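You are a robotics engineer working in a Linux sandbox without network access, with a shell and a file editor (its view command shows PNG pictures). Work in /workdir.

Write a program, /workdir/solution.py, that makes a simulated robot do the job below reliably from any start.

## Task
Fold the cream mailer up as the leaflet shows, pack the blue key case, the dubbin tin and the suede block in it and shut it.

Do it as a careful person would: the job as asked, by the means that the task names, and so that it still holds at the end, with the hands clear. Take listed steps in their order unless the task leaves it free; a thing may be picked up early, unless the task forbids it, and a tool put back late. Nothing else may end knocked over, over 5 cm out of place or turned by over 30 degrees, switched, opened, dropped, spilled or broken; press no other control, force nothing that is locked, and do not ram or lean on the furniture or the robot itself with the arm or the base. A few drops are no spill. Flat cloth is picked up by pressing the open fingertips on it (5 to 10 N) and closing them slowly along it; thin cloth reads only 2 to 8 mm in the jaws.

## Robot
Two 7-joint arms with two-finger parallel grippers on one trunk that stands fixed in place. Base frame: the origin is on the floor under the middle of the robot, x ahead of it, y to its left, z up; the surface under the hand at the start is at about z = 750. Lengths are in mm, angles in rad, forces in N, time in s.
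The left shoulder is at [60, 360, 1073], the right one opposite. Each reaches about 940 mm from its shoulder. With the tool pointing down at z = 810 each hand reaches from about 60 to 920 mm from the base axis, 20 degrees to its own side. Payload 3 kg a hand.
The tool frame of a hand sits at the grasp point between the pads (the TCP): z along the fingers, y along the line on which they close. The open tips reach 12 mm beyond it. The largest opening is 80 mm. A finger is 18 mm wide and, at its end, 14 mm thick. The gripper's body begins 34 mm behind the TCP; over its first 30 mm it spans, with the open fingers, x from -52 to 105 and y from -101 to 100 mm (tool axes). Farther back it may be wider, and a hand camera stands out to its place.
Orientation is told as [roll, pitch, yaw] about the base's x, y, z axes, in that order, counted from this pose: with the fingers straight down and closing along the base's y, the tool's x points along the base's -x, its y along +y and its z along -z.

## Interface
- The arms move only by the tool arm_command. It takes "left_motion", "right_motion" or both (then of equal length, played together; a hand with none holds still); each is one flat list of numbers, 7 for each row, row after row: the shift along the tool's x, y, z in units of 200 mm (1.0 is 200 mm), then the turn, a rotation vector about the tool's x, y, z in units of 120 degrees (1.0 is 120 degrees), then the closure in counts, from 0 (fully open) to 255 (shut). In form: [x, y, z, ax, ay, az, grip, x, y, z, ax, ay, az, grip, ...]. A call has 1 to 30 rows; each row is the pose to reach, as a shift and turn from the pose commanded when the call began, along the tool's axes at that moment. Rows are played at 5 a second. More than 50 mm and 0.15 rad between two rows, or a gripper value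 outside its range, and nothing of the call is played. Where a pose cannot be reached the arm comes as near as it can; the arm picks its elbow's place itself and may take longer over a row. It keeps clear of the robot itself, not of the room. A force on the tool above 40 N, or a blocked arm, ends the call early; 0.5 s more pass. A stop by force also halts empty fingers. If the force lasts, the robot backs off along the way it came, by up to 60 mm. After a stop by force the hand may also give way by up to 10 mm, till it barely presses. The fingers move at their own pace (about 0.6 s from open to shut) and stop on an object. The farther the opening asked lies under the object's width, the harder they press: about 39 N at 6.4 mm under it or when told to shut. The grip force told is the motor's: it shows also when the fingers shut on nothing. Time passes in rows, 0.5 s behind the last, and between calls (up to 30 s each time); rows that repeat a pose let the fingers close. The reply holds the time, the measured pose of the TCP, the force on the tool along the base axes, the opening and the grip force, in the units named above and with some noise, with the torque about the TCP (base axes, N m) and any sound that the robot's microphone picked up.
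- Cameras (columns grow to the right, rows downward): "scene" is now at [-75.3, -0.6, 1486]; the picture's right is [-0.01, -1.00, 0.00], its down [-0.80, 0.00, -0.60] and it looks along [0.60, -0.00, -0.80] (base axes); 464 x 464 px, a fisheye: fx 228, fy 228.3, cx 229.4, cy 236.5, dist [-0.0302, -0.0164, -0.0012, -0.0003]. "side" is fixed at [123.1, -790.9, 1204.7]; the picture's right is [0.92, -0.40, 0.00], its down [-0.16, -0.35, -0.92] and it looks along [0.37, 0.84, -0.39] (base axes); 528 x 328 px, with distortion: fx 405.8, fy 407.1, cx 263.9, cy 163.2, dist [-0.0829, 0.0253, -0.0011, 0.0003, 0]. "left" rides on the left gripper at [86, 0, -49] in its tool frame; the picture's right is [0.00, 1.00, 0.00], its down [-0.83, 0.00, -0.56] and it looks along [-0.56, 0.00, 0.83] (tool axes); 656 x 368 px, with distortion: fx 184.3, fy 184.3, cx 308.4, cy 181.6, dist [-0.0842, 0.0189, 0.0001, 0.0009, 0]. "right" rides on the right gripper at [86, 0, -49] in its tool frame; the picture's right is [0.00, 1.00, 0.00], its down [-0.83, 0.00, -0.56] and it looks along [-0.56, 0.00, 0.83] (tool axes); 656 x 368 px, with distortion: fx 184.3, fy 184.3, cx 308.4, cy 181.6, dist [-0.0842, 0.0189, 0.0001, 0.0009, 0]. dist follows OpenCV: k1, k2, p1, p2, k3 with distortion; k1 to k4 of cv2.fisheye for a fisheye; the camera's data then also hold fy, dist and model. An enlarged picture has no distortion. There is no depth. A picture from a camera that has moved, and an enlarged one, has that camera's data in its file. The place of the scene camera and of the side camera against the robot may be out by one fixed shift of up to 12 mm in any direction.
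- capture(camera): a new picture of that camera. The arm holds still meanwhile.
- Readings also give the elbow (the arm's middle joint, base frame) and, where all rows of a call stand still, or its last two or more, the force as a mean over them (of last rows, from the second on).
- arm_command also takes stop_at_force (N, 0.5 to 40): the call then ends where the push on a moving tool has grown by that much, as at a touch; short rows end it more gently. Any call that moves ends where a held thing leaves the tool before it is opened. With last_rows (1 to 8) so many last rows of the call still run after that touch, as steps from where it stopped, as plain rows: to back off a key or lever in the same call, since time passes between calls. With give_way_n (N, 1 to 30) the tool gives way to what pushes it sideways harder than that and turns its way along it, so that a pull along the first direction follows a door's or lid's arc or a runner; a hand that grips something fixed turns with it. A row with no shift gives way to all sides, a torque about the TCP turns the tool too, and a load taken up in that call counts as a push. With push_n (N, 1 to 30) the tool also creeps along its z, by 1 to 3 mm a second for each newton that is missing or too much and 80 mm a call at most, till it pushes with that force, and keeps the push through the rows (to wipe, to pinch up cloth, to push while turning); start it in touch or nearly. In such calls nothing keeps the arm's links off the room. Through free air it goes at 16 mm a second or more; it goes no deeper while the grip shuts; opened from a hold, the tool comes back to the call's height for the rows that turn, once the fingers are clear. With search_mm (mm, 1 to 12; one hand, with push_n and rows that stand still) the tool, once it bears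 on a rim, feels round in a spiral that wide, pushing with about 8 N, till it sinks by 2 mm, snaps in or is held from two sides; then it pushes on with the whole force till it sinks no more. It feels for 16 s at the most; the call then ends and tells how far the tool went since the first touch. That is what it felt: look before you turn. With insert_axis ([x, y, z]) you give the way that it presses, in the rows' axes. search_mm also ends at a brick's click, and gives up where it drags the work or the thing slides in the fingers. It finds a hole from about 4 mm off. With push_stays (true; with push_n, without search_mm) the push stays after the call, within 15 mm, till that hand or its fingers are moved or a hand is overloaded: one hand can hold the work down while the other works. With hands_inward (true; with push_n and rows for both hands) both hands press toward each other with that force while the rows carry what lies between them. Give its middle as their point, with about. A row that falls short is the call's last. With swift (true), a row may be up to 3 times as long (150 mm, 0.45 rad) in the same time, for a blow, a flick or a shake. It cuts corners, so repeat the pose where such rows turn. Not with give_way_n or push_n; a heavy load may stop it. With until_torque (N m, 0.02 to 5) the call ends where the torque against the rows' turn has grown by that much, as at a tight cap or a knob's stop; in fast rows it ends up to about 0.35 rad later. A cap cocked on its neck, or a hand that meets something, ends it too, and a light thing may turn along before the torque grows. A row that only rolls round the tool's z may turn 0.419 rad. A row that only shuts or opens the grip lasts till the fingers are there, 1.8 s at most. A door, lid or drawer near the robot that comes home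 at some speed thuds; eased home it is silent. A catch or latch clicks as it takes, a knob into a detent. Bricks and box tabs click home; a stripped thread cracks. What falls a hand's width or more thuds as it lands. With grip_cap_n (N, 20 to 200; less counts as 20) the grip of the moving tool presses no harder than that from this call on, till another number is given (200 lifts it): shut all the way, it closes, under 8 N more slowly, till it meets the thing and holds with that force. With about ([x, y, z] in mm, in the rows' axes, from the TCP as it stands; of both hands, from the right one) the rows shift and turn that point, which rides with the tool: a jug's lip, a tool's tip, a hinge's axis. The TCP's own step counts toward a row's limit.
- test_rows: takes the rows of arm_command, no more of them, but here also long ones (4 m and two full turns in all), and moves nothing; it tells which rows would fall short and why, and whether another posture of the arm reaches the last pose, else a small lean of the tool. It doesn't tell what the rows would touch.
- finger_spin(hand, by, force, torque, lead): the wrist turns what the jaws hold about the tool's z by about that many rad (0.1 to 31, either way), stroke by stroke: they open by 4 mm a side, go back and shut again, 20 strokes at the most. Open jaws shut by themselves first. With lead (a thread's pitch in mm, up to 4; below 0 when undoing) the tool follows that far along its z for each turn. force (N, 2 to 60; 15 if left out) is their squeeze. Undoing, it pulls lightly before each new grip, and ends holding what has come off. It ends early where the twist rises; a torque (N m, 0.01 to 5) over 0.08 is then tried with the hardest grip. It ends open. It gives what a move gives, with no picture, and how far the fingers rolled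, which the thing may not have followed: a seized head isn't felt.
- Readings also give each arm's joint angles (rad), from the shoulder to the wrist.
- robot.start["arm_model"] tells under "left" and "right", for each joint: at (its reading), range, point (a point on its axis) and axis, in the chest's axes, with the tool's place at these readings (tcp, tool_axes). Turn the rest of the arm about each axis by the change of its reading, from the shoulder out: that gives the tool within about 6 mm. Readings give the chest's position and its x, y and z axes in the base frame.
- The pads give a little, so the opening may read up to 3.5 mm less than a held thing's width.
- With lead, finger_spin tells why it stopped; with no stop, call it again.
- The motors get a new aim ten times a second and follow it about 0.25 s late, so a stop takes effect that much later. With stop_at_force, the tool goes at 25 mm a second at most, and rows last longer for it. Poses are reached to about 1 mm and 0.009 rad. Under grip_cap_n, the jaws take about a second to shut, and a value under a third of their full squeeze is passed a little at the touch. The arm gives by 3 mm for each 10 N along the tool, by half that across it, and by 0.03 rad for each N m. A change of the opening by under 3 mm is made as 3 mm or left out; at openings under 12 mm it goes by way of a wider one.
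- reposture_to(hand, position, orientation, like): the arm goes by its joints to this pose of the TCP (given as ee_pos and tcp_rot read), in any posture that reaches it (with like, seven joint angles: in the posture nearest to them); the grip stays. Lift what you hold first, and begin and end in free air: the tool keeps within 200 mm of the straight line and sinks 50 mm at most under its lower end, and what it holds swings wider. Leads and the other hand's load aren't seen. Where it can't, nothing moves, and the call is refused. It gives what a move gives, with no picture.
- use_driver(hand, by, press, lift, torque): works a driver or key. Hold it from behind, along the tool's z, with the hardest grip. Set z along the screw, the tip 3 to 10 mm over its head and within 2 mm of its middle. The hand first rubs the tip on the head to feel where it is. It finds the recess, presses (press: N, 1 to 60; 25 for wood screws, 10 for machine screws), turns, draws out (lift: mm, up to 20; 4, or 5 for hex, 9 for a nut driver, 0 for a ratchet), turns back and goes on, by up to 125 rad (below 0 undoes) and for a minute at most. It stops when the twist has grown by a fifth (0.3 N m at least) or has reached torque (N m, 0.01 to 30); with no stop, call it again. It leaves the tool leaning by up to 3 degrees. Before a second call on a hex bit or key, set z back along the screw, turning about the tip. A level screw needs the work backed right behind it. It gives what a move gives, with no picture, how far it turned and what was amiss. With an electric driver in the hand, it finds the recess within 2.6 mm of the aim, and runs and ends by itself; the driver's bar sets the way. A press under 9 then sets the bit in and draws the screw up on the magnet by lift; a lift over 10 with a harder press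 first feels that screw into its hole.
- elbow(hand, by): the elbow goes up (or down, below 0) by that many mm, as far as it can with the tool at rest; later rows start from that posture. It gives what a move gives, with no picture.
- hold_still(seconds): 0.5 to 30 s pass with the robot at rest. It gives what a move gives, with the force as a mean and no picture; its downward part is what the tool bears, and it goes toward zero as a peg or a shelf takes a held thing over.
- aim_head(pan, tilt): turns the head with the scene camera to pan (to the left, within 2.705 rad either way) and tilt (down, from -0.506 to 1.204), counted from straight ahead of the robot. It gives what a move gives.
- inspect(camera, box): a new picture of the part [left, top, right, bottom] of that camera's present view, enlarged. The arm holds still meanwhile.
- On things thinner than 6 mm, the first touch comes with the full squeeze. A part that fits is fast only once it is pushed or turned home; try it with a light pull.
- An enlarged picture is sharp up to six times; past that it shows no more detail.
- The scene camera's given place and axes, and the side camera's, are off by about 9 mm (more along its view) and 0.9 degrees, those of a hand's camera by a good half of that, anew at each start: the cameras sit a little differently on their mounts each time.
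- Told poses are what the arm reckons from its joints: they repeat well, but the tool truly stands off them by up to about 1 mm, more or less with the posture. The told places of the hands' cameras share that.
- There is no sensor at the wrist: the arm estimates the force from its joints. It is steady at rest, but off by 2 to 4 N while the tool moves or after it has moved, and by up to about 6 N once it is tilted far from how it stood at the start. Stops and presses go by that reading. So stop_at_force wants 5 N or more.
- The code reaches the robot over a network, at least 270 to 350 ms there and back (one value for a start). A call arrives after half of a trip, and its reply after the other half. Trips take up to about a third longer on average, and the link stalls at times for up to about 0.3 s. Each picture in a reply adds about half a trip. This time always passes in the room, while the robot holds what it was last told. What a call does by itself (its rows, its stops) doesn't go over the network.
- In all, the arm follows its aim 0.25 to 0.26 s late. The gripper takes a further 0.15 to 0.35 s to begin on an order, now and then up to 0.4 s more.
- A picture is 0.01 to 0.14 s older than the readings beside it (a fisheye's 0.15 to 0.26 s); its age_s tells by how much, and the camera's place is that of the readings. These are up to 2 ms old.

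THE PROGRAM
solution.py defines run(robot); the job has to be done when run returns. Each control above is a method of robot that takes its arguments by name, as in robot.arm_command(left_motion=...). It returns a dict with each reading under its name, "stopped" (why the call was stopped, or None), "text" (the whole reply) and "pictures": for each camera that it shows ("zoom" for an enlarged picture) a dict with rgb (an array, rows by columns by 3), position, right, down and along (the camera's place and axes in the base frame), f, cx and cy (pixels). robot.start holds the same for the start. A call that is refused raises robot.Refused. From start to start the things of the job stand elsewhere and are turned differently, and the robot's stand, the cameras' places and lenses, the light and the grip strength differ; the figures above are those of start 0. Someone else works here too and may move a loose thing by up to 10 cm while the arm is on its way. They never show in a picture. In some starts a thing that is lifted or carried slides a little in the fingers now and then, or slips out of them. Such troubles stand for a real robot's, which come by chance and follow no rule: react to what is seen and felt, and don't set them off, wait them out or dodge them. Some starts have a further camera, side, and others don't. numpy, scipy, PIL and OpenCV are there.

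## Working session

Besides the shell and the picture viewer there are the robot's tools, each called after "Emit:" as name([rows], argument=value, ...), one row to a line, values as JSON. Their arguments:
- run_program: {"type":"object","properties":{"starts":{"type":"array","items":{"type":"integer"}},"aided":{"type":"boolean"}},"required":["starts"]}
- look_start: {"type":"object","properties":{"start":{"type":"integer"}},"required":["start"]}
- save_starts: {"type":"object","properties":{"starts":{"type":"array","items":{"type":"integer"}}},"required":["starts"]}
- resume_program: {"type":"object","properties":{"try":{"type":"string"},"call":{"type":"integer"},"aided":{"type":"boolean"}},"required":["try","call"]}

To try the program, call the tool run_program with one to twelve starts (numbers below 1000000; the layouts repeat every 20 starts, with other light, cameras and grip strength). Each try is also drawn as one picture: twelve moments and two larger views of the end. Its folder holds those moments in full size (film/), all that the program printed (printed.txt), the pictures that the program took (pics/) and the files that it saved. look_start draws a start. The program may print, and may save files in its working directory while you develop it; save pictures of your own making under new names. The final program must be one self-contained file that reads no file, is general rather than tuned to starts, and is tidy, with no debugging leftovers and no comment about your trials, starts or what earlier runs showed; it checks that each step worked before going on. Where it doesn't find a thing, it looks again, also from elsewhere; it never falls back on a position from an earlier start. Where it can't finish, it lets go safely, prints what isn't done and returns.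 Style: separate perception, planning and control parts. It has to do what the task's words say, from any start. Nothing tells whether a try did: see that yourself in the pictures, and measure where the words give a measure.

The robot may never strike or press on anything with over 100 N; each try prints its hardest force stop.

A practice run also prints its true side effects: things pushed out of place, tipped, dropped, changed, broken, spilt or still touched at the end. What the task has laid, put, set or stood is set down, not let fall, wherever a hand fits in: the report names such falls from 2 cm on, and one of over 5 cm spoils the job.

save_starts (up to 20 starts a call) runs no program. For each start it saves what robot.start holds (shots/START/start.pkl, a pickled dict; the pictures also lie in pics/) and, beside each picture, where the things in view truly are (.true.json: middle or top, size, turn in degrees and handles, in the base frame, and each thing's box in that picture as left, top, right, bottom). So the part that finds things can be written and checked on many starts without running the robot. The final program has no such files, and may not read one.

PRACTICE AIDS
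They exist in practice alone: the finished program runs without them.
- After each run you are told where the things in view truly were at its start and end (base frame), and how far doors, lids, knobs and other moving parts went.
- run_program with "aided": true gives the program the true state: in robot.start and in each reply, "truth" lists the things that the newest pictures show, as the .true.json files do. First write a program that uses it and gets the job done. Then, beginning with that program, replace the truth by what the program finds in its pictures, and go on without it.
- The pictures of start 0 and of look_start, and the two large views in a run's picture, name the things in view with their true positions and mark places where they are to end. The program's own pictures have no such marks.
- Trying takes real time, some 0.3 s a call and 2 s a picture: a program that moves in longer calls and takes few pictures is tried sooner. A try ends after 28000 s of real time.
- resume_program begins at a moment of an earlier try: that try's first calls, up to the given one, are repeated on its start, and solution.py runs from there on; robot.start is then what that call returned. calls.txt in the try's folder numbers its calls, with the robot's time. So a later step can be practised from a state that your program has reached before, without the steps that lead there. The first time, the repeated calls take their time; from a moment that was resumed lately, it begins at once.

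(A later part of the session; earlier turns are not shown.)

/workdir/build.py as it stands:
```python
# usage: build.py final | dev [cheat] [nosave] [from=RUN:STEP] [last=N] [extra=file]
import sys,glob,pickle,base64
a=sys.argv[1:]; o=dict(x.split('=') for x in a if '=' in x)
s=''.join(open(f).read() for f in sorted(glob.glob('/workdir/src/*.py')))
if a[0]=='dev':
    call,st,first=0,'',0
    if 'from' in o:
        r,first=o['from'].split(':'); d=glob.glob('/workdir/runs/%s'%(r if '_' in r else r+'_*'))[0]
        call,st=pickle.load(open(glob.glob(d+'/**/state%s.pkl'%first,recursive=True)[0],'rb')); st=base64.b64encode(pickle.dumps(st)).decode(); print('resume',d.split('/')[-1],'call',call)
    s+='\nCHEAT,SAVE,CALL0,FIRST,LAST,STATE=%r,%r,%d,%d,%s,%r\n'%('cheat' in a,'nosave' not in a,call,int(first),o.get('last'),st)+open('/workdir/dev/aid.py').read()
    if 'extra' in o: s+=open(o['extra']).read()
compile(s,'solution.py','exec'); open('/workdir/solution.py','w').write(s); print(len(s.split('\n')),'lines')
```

```bash
cd /workdir; ls; wc src/*.py dev/*.py build.py; cat src/a_geometry.py
```

```text
build.py
dev
mk.sh
pics
runs
sheet.py
shots
solution.py
src
src_bak1
src_bak2
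start0
   332   1674  13304 src/a_geometry.py
   167    989   8555 src/b_perception.py
   594   3970  27558 src/c_planning.py
   706   2740  31214 src/d_control.py
   118    567   8818 dev/aid.py
    21     61   1200 dev/calls.py
    25     59   1440 dev/e1.py
    18     46   1016 dev/e2.py
    17     54   1009 dev/e3.py
     8     15    463 dev/e4.py
    10     38    582 dev/e5.py
    10     14    502 dev/e6.py
    13     35    836 dev/e7.py
    11     23    714 dev/e8.py
    17     49   1462 dev/e9.py
    71    239   4149 dev/geo.py
    28     75   1515 dev/ik.py
    51    164   2554 dev/kin.py
   113    517   7306 dev/lib.py
    61    281   4800 dev/mock.py
    51    183   3149 dev/ops.py
    70    298   4944 dev/ops2.py
   150    583  10382 dev/ops3.py
    96    366   6882 dev/ops4.py
    20     91   1048 dev/reach.py
    21     54   1120 dev/rect.py
    11     54    937 dev/t_survey.py
    13     70    927 dev/top.py
    36    128   2533 dev/x_pry.py
    12     60    924 build.py
  2871  13497 151843 total
"""Fold a roll-end mailer from its flat blank, pack three things in it and shut it.

The program has four parts: geometry (the blank and the hand), perception (what the pictures
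show), planning (where to work and how each stroke runs) and control (moving and checking).
Lengths are in mm and angles in degrees.
"""
import re
from collections import namedtuple
from contextlib import suppress
from dataclasses import dataclass, field, replace

import cv2
import numpy as np
from scipy.spatial import KDTree
from scipy.spatial.transform import Rotation

# =================================================================================================
# Geometry
# =================================================================================================

TABLE_Z = 750.0
TIP = 12.0              # the fingertips reach this far beyond the tool point
PAD = 18.0              # height and width of a finger pad
FINGER = 14.0           # thickness of a fingertip
FLANGE = 207.0          # the arm's last link begins this far behind the tool point
BOARD = 3.0             # thickness of the card
THING_HEIGHT = 17.0
X, Y, Z = np.eye(3)
HANDS = ('left', 'right')
OTHER = {'left': 'right', 'right': 'left'}
SIDE = {'left': -1, 'right': 1}
SQUARE = -90.0          # yaw of a mailer whose front wall faces the robot

THING_SIZE = {'blue key case': (95, 50), 'dubbin tin': (48, 48), 'suede block': (62, 30)}


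def sin(angle):
    return np.sin(np.radians(angle))


def cos(angle):
    return np.cos(np.radians(angle))


def wrap(angle, low=-180.0):
    return (angle - low) % 360 + low


def turn(axis, angle):
    return Rotation.from_rotvec(np.radians(angle) * np.asarray(axis, float)).as_matrix()


def rectangle(x0, x1, y0, y1):
    return [(x0, y0), (x1, y0), (x1, y1), (x0, y1)]


# A panel of the flat blank. The mailer's frame has its origin under the middle of the floor,
# x toward the right wall and y toward the lid. `outward` points from the crease into the panel.
Panel = namedtuple('Panel', 'parent crease outward outline')


def blank_panels():
    ear = [(90, 59), (135, 59), (140, 64), (140, 99), (116, 113), (90, 115)]
    wing = [(82, 120), (90, 122), (98, 125.5), (106, 132), (114, 141), (122, 152), (132, 166),
            (132, 202), (82, 220)]
    tuck = [(-77, 227), (77, 227), (77, 259), (71, 274), (55, 281), (-55, 281), (-71, 274),
            (-77, 259)]
    inner = [(161, -54.5), (218.5, -51.5), (218.5, 51.5), (161, 54.5)]
    panels = {
        'floor': Panel(None, None, None, rectangle(-93.2, 93.2, -56.5, 56.5)),
        'front': Panel('floor', (0, -56.5), (0, -1), rectangle(-90, 90, -116.8, -56.5)),
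        'back': Panel('floor', (0, 56.5), (0, 1), rectangle(-90, 90, 56.5, 117.3)),
        'lid': Panel('back', (0, 117.3), (0, 1), rectangle(-82, 82, 117.3, 227)),
        'tuck': Panel('lid', (0, 227), (0, 1), tuck)}
    for side, sign in SIDE.items():
        for name, parent, crease, outline in (
                ('front ear', 'front', 90, [(x, -y) for x, y in ear]),
                ('back ear', 'back', 90, ear),
                ('wing', 'lid', 82, wing),
                ('outer', 'floor', 93.2, rectangle(93.2, 154.2, -58, 58)),
                ('top', f'{side} outer', 154.2, rectangle(154.2, 161, -55, 55)),
                ('inner', f'{side} top', 161, inner)):
            panels[f'{side} {name}'] = Panel(parent, (sign * crease, 0), (sign, 0),
                                             [(sign * x, y) for x, y in outline])
    return panels


PANELS = blank_panels()
FLAT_OUTLINE = np.array([(x, y, 0) for panel in PANELS.values() for x, y in panel.outline])
BLANK_MIDDLE = np.array([0, 70.0, 0])


def hinge(name, angle):
    """The 4 x 4 motion of a panel against its parent."""
    panel = PANELS[name]
    motion = np.eye(4)
    if panel.parent and angle:
        pivot = np.array([*panel.crease, BOARD / 2])
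        motion[:3, :3] = turn((panel.outward[1], -panel.outward[0], 0), angle)
        motion[:3, 3] = pivot - motion[:3, :3] @ pivot
    return motion


def spot(name, x, y, *angles):
    """Where a point on the outside of a panel is, given the folds from the floor out to it."""
    point = np.array([x, y, 0, 1.0])
    for angle in reversed(angles):
        point = hinge(name, angle) @ point
        name = PANELS[name].parent
    return point[:3]


@dataclass
class Frame:
    """A place on the table with a heading."""
    x: float
    y: float
    yaw: float

    @property
    def origin(self):
        return np.array([self.x, self.y, TABLE_Z])

    @property
    def axes(self):
        return turn(Z, self.yaw)

    def to_world(self, points):
        return np.asarray(points, float) @ self.axes.T + self.origin

    def to_local(self, points):
        return (np.asarray(points, float) - self.origin) @ self.axes


@dataclass
class Mailer(Frame):
    folds: dict = field(default_factory=lambda: dict.fromkeys(PANELS, 0.0))

    def folded(self, folds):
        return replace(self, folds={**self.folds, **folds})

    def motions(self):
        """For each panel, the motion from the flat blank's coordinates to the world."""
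        place = np.eye(4)
        place[:3, :3], place[:3, 3] = self.axes, self.origin
        motions = {None: place}
        for name, panel in PANELS.items():
            motions[name] = motions[panel.parent] @ hinge(name, self.folds[name])
        return np.array([motions[name] for name in PANELS])

    def outlines(self):
        return [np.array([(x, y, BOARD / 2, 1) for x, y in panel.outline]) @ motion[:3].T
                for panel, motion in zip(PANELS.values(), self.motions())]


# What a hand is told: its tool point, its axes and the opening of its jaws.
Aim = namedtuple('Aim', 'tcp axes width')


def tool(azimuth, lean=0.0, tilt=0.0):
    """Axes of a hand that points down with its camera toward `azimuth`.

    `lean` swings the fingers toward the camera's side, `tilt` swings them along the jaws' line.
    """
    return turn(Z, azimuth) @ turn(Y, -lean) @ turn(X, tilt) @ np.diag([1.0, -1, -1])


def aim(point, axes, width, across=0.0, up=0.0, camera_side=0.0):
    """The aim that puts a place on the fingers, counted from between the tips, at `point`."""
    return Aim(np.asarray(point, float) - axes @ (camera_side, across, TIP - up), axes, width)


def tip_of(target):
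    return target.tcp + TIP * target.axes[:, 2]


def moved(target, by):
    return target._replace(tcp=target.tcp + by)


def drawn_back(target, by):
    return moved(target, -by * target.axes[:, 2])


def jaws(target, width):
    return target._replace(width=width)


def swung(target, pivot, axis, angle):
    rotation = turn(axis, angle)
    return Aim(pivot + rotation @ (target.tcp - pivot), rotation @ target.axes, target.width)


def between(first, last, longest, widest):
    """Evenly spaced aims after `first` and up to `last`, with steps no longer or wider than given."""
    shift = last.tcp - first.tcp
    spin = Rotation.from_matrix(first.axes.T @ last.axes).as_rotvec(degrees=True)
    count = int(max(np.linalg.norm(shift) / longest, np.linalg.norm(spin) / widest) - 1e-6) + 1
    return [Aim(first.tcp + share * shift, first.axes @ turn(spin, share), last.width)
            for share in np.arange(1, count + 1) / count]


def through(aims, longest, widest):
    return [step for ends in zip(aims, aims[1:]) for step in between(*ends, longest, widest)]


def mirrored(target):
    mirror = np.diag([-1.0, 1, 1])
    return Aim(mirror @ target.tcp, mirror @ target.axes @ np.diag([1.0, -1, 1]), target.width)


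def flipped(target):
    """The same fingers in the same places, with the camera on the other side."""
    return target._replace(axes=target.axes @ np.diag([-1.0, -1, 1]))


def azimuth_of(target):
    return np.degrees(np.arctan2(target.axes[0, 1], -target.axes[1, 1]))


def lean_of(target):
    return np.degrees(np.arcsin(np.clip(target.axes[2, 0], -1, 1)))


def placed(frame, target):
    return Aim(frame.to_world(target.tcp), frame.axes @ target.axes, target.width)


def unplaced(frame, target):
    return Aim(frame.to_local(target.tcp), frame.axes.T @ target.axes, target.width)


def hand_boxes(width):
    """Middles and half sizes of boxes that cover a hand, in its tool frame."""
    boxes = [(-31, 31, -101, 101, -100, -34), (-52, 52, -45, 45, -100, -34),
             (52, 105, -25, 25, -88, -34), (-50, 50, -50, 50, -320, -100)]
    for sign in (-1, 1):
        for near, far, z0, z1 in ((0, 14, -6, 12), (6, 26, -34, -6)):
            boxes.append((-9, 9, *sorted((sign * (width / 2 + near), sign * (width / 2 + far))),
                          z0, z1))
    boxes = np.array(boxes, float)
    return (boxes[:, ::2] + boxes[:, 1::2]) / 2, (boxes[:, 1::2] - boxes[:, ::2]) / 2


def clearance(target, points):
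    """The least distance from a hand to some points."""
    middles, halves = hand_boxes(target.width)
    outside = np.abs(((points - target.tcp) @ target.axes)[:, None] - middles) - halves
    distance = np.linalg.norm(np.maximum(outside, 0), axis=2) + np.minimum(outside.max(2), 0)
    return distance.min()


@dataclass
class Bench:
    """The table and the leaflet that stands on it."""
    front: float        # x of the near edge
    right: float        # y of the side edges
    left: float
    foot: np.ndarray    # the two ends of the leaflet's lower edge, the right one first

    def foot_at(self, y):
        """The x of the leaflet's lower edge, or of its nearer end."""
        return np.interp(y, self.foot[:, 1], self.foot[:, 0])

    def leaflet_points(self):
        along = self.foot[1] - self.foot[0]
        behind = np.array([along[1], -along[0]]) / np.linalg.norm(along)
        sheet = [(0.21 * z, z) for z in range(0, 291, 15)]
        prop = [(depth, 0) for depth in range(20, 141, 20)]
        return np.array([(*(self.foot[0] + share * along + depth * behind), TABLE_Z + z)
                         for share in np.linspace(0, 1, 36) for depth, z in sheet + prop])


class Arm:
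    """The joints of one arm. A posture is a row of seven angles in rad; many are moved at once."""

    def __init__(self, model, chest):
        self.points, self.tcp = np.add(model['point'], chest), np.add(model['tcp'], chest)
        self.axes, self.tool_axes = np.array(model['axis']), np.array(model['tool_axes']).T
        self.zero, self.ranges = np.array(model['at']), np.array(model['range']).T

    def forward(self, postures):
        """Tool points, tool axes, Jacobians (lengths in units of 300 mm) and the joints' places."""
        rotation, shift, points, axes = np.eye(3)[None], np.zeros(3), [], []
        for point, axis, angles in zip(self.points, self.axes, (postures - self.zero).T):
            rotation, place = (rotation @ Rotation.from_rotvec(np.outer(angles, axis)).as_matrix(),
                               rotation @ point + shift)
            shift = place - rotation @ point
            points.append(rotation @ point + shift)
            axes.append(rotation @ axis)
        tcp = rotation @ self.tcp + shift
        jacobian = np.dstack([np.cross(axes, tcp - points) / 300, axes]).transpose(1, 2, 0)
        return tcp, rotation @ self.tool_axes, jacobian, points

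    def spine(self, postures):
        """Points along the arm: elbow to wrist (the first seven), on to the flange and the palm."""
        tcp, axes, _, joints = self.forward(postures)
        flange = tcp - FLANGE * axes[..., 2]
        palm = [tcp + axes @ (0, across, -67) for across in (-70, 0, 70)]
        return np.stack([*np.linspace(joints[3], joints[4], 7), *np.linspace(flange, palm[1], 3),
                         *palm], axis=1)

    def toward(self, postures, target):
        """The postures after the least motion to a near aim, and by how many mm they miss it."""
        for _ in range(8):
            tcp, axes, jacobian, _ = self.forward(postures)
            spin = Rotation.from_matrix(target.axes @ axes.transpose(0, 2, 1)).as_rotvec()
            error = np.hstack([(target.tcp - tcp) / 300, spin])[..., None]
            if np.abs(error).max() < 0.003:
                break
            across = jacobian.transpose(0, 2, 1)
            step = across @ np.linalg.solve(jacobian @ across + 1e-3 * np.eye(6), error)
            postures = postures + np.clip(step[..., 0], -0.4, 0.4)
        return postures, 300 * np.linalg.norm(error, axis=(1, 2))

    def room(self, postures):
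        """About how many degrees are left to each joint's end, and to a singular posture."""
        to_ends = np.degrees(np.minimum(postures - self.ranges[0], self.ranges[1] - postures))
        stiffest = np.linalg.svd(self.forward(postures)[2], compute_uv=False)[:, -1]
        return np.column_stack([to_ends, 100 * stiffest])

    def swings(self, posture, target):
        """The postures at an aim with the elbow swung round either way from the given one."""
        postures, last = np.array([posture, posture]), None
        found = [posture]
        for _ in range(12):
            idle = np.linalg.svd(self.forward(postures)[2])[2][:, -1]
            last = idle * np.array([[1], [-1]]) if last is None else idle * np.sign(
                (idle * last).sum(1, keepdims=True))
            postures, _ = self.toward(postures + 0.2 * last, target)
            found += list(postures)
        return np.array(found)
```

```bash
cd /workdir; cat src/b_perception.py
```

```text
# =================================================================================================
# Perception
# =================================================================================================

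class View:
    """One picture with its camera; `mount` corrects the camera's told place and axes."""

    def __init__(self, camera, picture, mount=np.zeros(6), hands=()):
        self.camera, self.picture, self.mount, self.hands = camera, picture, mount, hands
        self.height, self.width = picture['rgb'].shape[:2]
        colour = cv2.GaussianBlur(picture['rgb'].astype(np.float32), (0, 0), 0.7) + 4
        red, green, blue = np.log(colour).transpose(2, 0, 1)
        self.channels = np.dstack([red - green, green - blue, np.log(colour.mean(2))])

    def pose(self, mount=None):
        mount = self.mount if mount is None else mount
        axes = np.column_stack([self.picture[key] for key in ('right', 'down', 'along')])
        return (self.picture['position'] + axes @ mount[:3],
                axes @ Rotation.from_rotvec(np.radians(mount[3:])).as_matrix())

    def project(self, points, mount=None):
        position, axes = self.pose(mount)
        lens = self.picture
        x, y, z = np.moveaxis((points - position) @ axes, -1, 0)
        if lens.get('model') == 'fisheye':
            radius = np.hypot(x, y) + 1e-9
            angle = np.arctan2(radius, z)
            scale = angle * np.polyval([*lens['dist'][::-1], 1], angle ** 2) / radius
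            x, y = x * scale, y * scale
        else:
            x, y = x / np.maximum(z, 1), y / np.maximum(z, 1)
            if 'dist' in lens:
                k1, k2, p1, p2, k3 = lens['dist']
                r2 = x * x + y * y
                scale = np.polyval([k3, k2, k1, 1], r2)
                x, y = (x * scale + 2 * p1 * x * y + p2 * (r2 + 2 * x * x),
                        y * scale + 2 * p2 * x * y + p1 * (r2 + 2 * y * y))
        return np.stack([lens['cx'] + lens['f'] * x,
                         lens['cy'] + lens.get('fy', lens['f']) * y], axis=-1)

    def contains(self, pixels, margin=0):
        return ((pixels >= margin) & (pixels < (self.width - margin, self.height - margin))).all(-1)

    def sample(self, pixels):
        pixels = np.clip(pixels, -1e4, 1e4).astype(np.float32)
        return cv2.remap(self.channels, pixels, None, cv2.INTER_LINEAR,
                         borderMode=cv2.BORDER_REPLICATE)


class TopView:
    """A picture redrawn on a level plane: rows run along the world's y, columns along its x."""

    def __init__(self, view, middle, reach, step, height=0.0):
        self.step, self.corner = step, np.asarray(middle[:2], float) - reach
        self.xs, self.ys = (start + np.arange(0, 2 * reach, step) for start in self.corner)
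        x, y = np.meshgrid(self.xs, self.ys)
        self.points = np.dstack([x, y, np.full_like(x, TABLE_Z + height)])
        self.pixels = view.project(self.points)
        self.seen = view.contains(self.pixels)
        self.redness, self.yellowness, self.light = np.moveaxis(view.sample(self.pixels), -1, 0)

    def cells(self, points):
        return (np.asarray(points)[..., :2] - self.corner) / self.step

    def place(self, cell):
        return self.corner + self.step * np.asarray(cell)


def filled(shape, polygons, grow=0):
    mask = np.zeros(shape, np.uint8)
    for polygon in polygons:
        corners = np.round(np.clip(polygon, -1e4, 1e4) * 16).astype(np.int32)
        cv2.fillPoly(mask, [corners], 1, shift=4)
    return cv2.dilate(mask, disc(grow)) > 0


def disc(radius):
    return cv2.getStructuringElement(cv2.MORPH_ELLIPSE, (2 * round(radius) + 1,) * 2)


def find_flat_blank(view):
    """Search the whole table for the flat blank; return it and how well it matches."""
    top = TopView(view, (520, 0), 620, 5.0, BOARD)
    paleness = top.light - 3 * top.redness
    size, best = 2 * 62 + 1, (-1, None)
    for yaw in range(0, 360, 3):
        outlines = [(outline - Frame(0, 0, yaw).to_world(BLANK_MIDDLE))[:, :2] / top.step + 62
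                    for outline in Mailer(0, 0, yaw).outlines()]
        inside = cv2.morphologyEx(filled((size, size), outlines).astype(np.uint8),
                                  cv2.MORPH_CLOSE, disc(1))
        outside = cv2.dilate(inside, disc(6)) - inside
        rim = inside - cv2.erode(inside, disc(6))
        template = (rim / rim.sum() - outside / outside.sum()).astype(np.float32)
        _, score, _, cell = cv2.minMaxLoc(cv2.matchTemplate(paleness, template, cv2.TM_CCORR))
        if score > best[0]:
            x, y = top.place(np.add(cell, 62)) - (turn(Z, yaw) @ BLANK_MIDDLE)[:2]
            best = score, Mailer(x, y, wrap(yaw))
    return best[1], best[0]


def run_around(flags, index):
    """First and last index of the run of true flags around `index`."""
    gaps = np.r_[-1, np.flatnonzero(~flags), len(flags)]
    return gaps[gaps < index].max() + 1, gaps[gaps > index].min() - 1


def find_bench(view, blank):
    """The table's edges and the leaflet's foot, from the wood that shows around the flat blank."""
    top = TopView(view, (520, 0), 620, 4.0)
    outlines = [top.cells(outline) for outline in blank.outlines()]
    card, near_card = (filled(top.seen.shape, outlines, grow) for grow in (0, 3))
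    around = filled(top.seen.shape, outlines, 12) & ~near_card
    card_red, wood_red = np.median(top.redness[card]), np.median(top.redness[around])
    wood = np.abs(top.redness - wood_red) < 0.4 * (wood_red - card_red)
    wood &= top.light > np.median(top.light[around]) - 0.7
    wood = cv2.morphologyEx(wood.astype(np.uint8), cv2.MORPH_OPEN, disc(1)) > 0

    column, row = top.cells(blank.to_world(BLANK_MIDDLE)).round().astype(int)
    first, last = run_around((wood | near_card)[:, column - 25:column + 25].mean(1) > 0.4, row)
    nearest, _ = run_around(wood[first:last].mean(0) > 0.2, column)

    rows = np.arange(first + 3, last - 2)
    ys, reach = top.ys[rows], np.where(wood | card, top.xs, 0)[rows].max(1)
    span = round(380 / top.step)
    start = np.convolve(reach, np.ones(span), 'valid').argmin()
    on_foot = np.isin(rows, rows[start + 10:start + span - 10])
    for tolerance in (40, 20, 10, 8):
        line = np.polyfit(ys[on_foot], reach[on_foot], 1)
        on_foot = np.abs(reach - np.polyval(line, ys)) < tolerance
    behind = top.cells(np.column_stack([np.polyval(line, ys) + 16, ys])).round().astype(int)
    sheet = ys[list(run_around(~wood[behind[:, 1], behind[:, 0]], start + span // 2))]
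    ends = sheet.mean() + np.array([-1, 1]) * max(215, np.ptp(sheet) / 2)
    return Bench(top.xs[nearest] + 10, top.ys[first], top.ys[last],
                 np.column_stack([np.polyval(line, ends), ends]))


def find_thing(view, name, near, reach, mailer, bench):
    """The place and heading of one of the things to pack, or None if it does not show."""
    step = 1.0 if reach < 200 else 2.5
    top = TopView(view, near, reach, step, THING_HEIGHT / 2)
    x, y = top.points[..., 0], top.points[..., 1]
    hidden = [view.project(outline) for outline in mailer.outlines()]
    hidden.append(cv2.convexHull(view.project(bench.leaflet_points()).astype(np.float32))[:, 0])
    hidden = filled((view.height, view.width), hidden, 3).astype(np.uint8)
    free = cv2.remap(hidden, top.pixels.astype(np.float32), None, cv2.INTER_NEAREST) == 0
    free &= top.seen & (x > bench.front) & (y > bench.right + 8) & (y < bench.left - 8)
    if free.sum() * step ** 2 < 15000:
        return None
    redness, yellowness, light = (channel - np.median(channel[free])
                                  for channel in (top.redness, top.yellowness, top.light))
    odd = ((np.abs(redness) > 0.09) & free).astype(np.uint8)
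    odd = cv2.morphologyEx(odd, cv2.MORPH_CLOSE, disc(2.5 / step))
    odd = cv2.morphologyEx(odd, cv2.MORPH_OPEN, disc(2.5 / step))
    own_colour = {'blue key case': yellowness < -0.45,
                  'dubbin tin': redness > 0.2,
                  'suede block': (light > 0.35) & (redness < -0.09) & (yellowness > -0.22)}[name]
    length, width = THING_SIZE[name]
    best = (30, None)
    for contour in cv2.findContours(odd, cv2.RETR_LIST, cv2.CHAIN_APPROX_NONE)[0]:
        middle, sides, angle = cv2.minAreaRect(contour)
        longer, shorter = np.sort(sides)[::-1] * step
        misfit = np.hypot(longer - length - 6, shorter - width - 6)
        if misfit < best[0] and own_colour[filled(odd.shape, [contour[:, 0]])].mean() > 0.25:
            best = misfit, Frame(*top.place(middle), angle + 90 * (sides[0] < sides[1]))
    return best[1]
```

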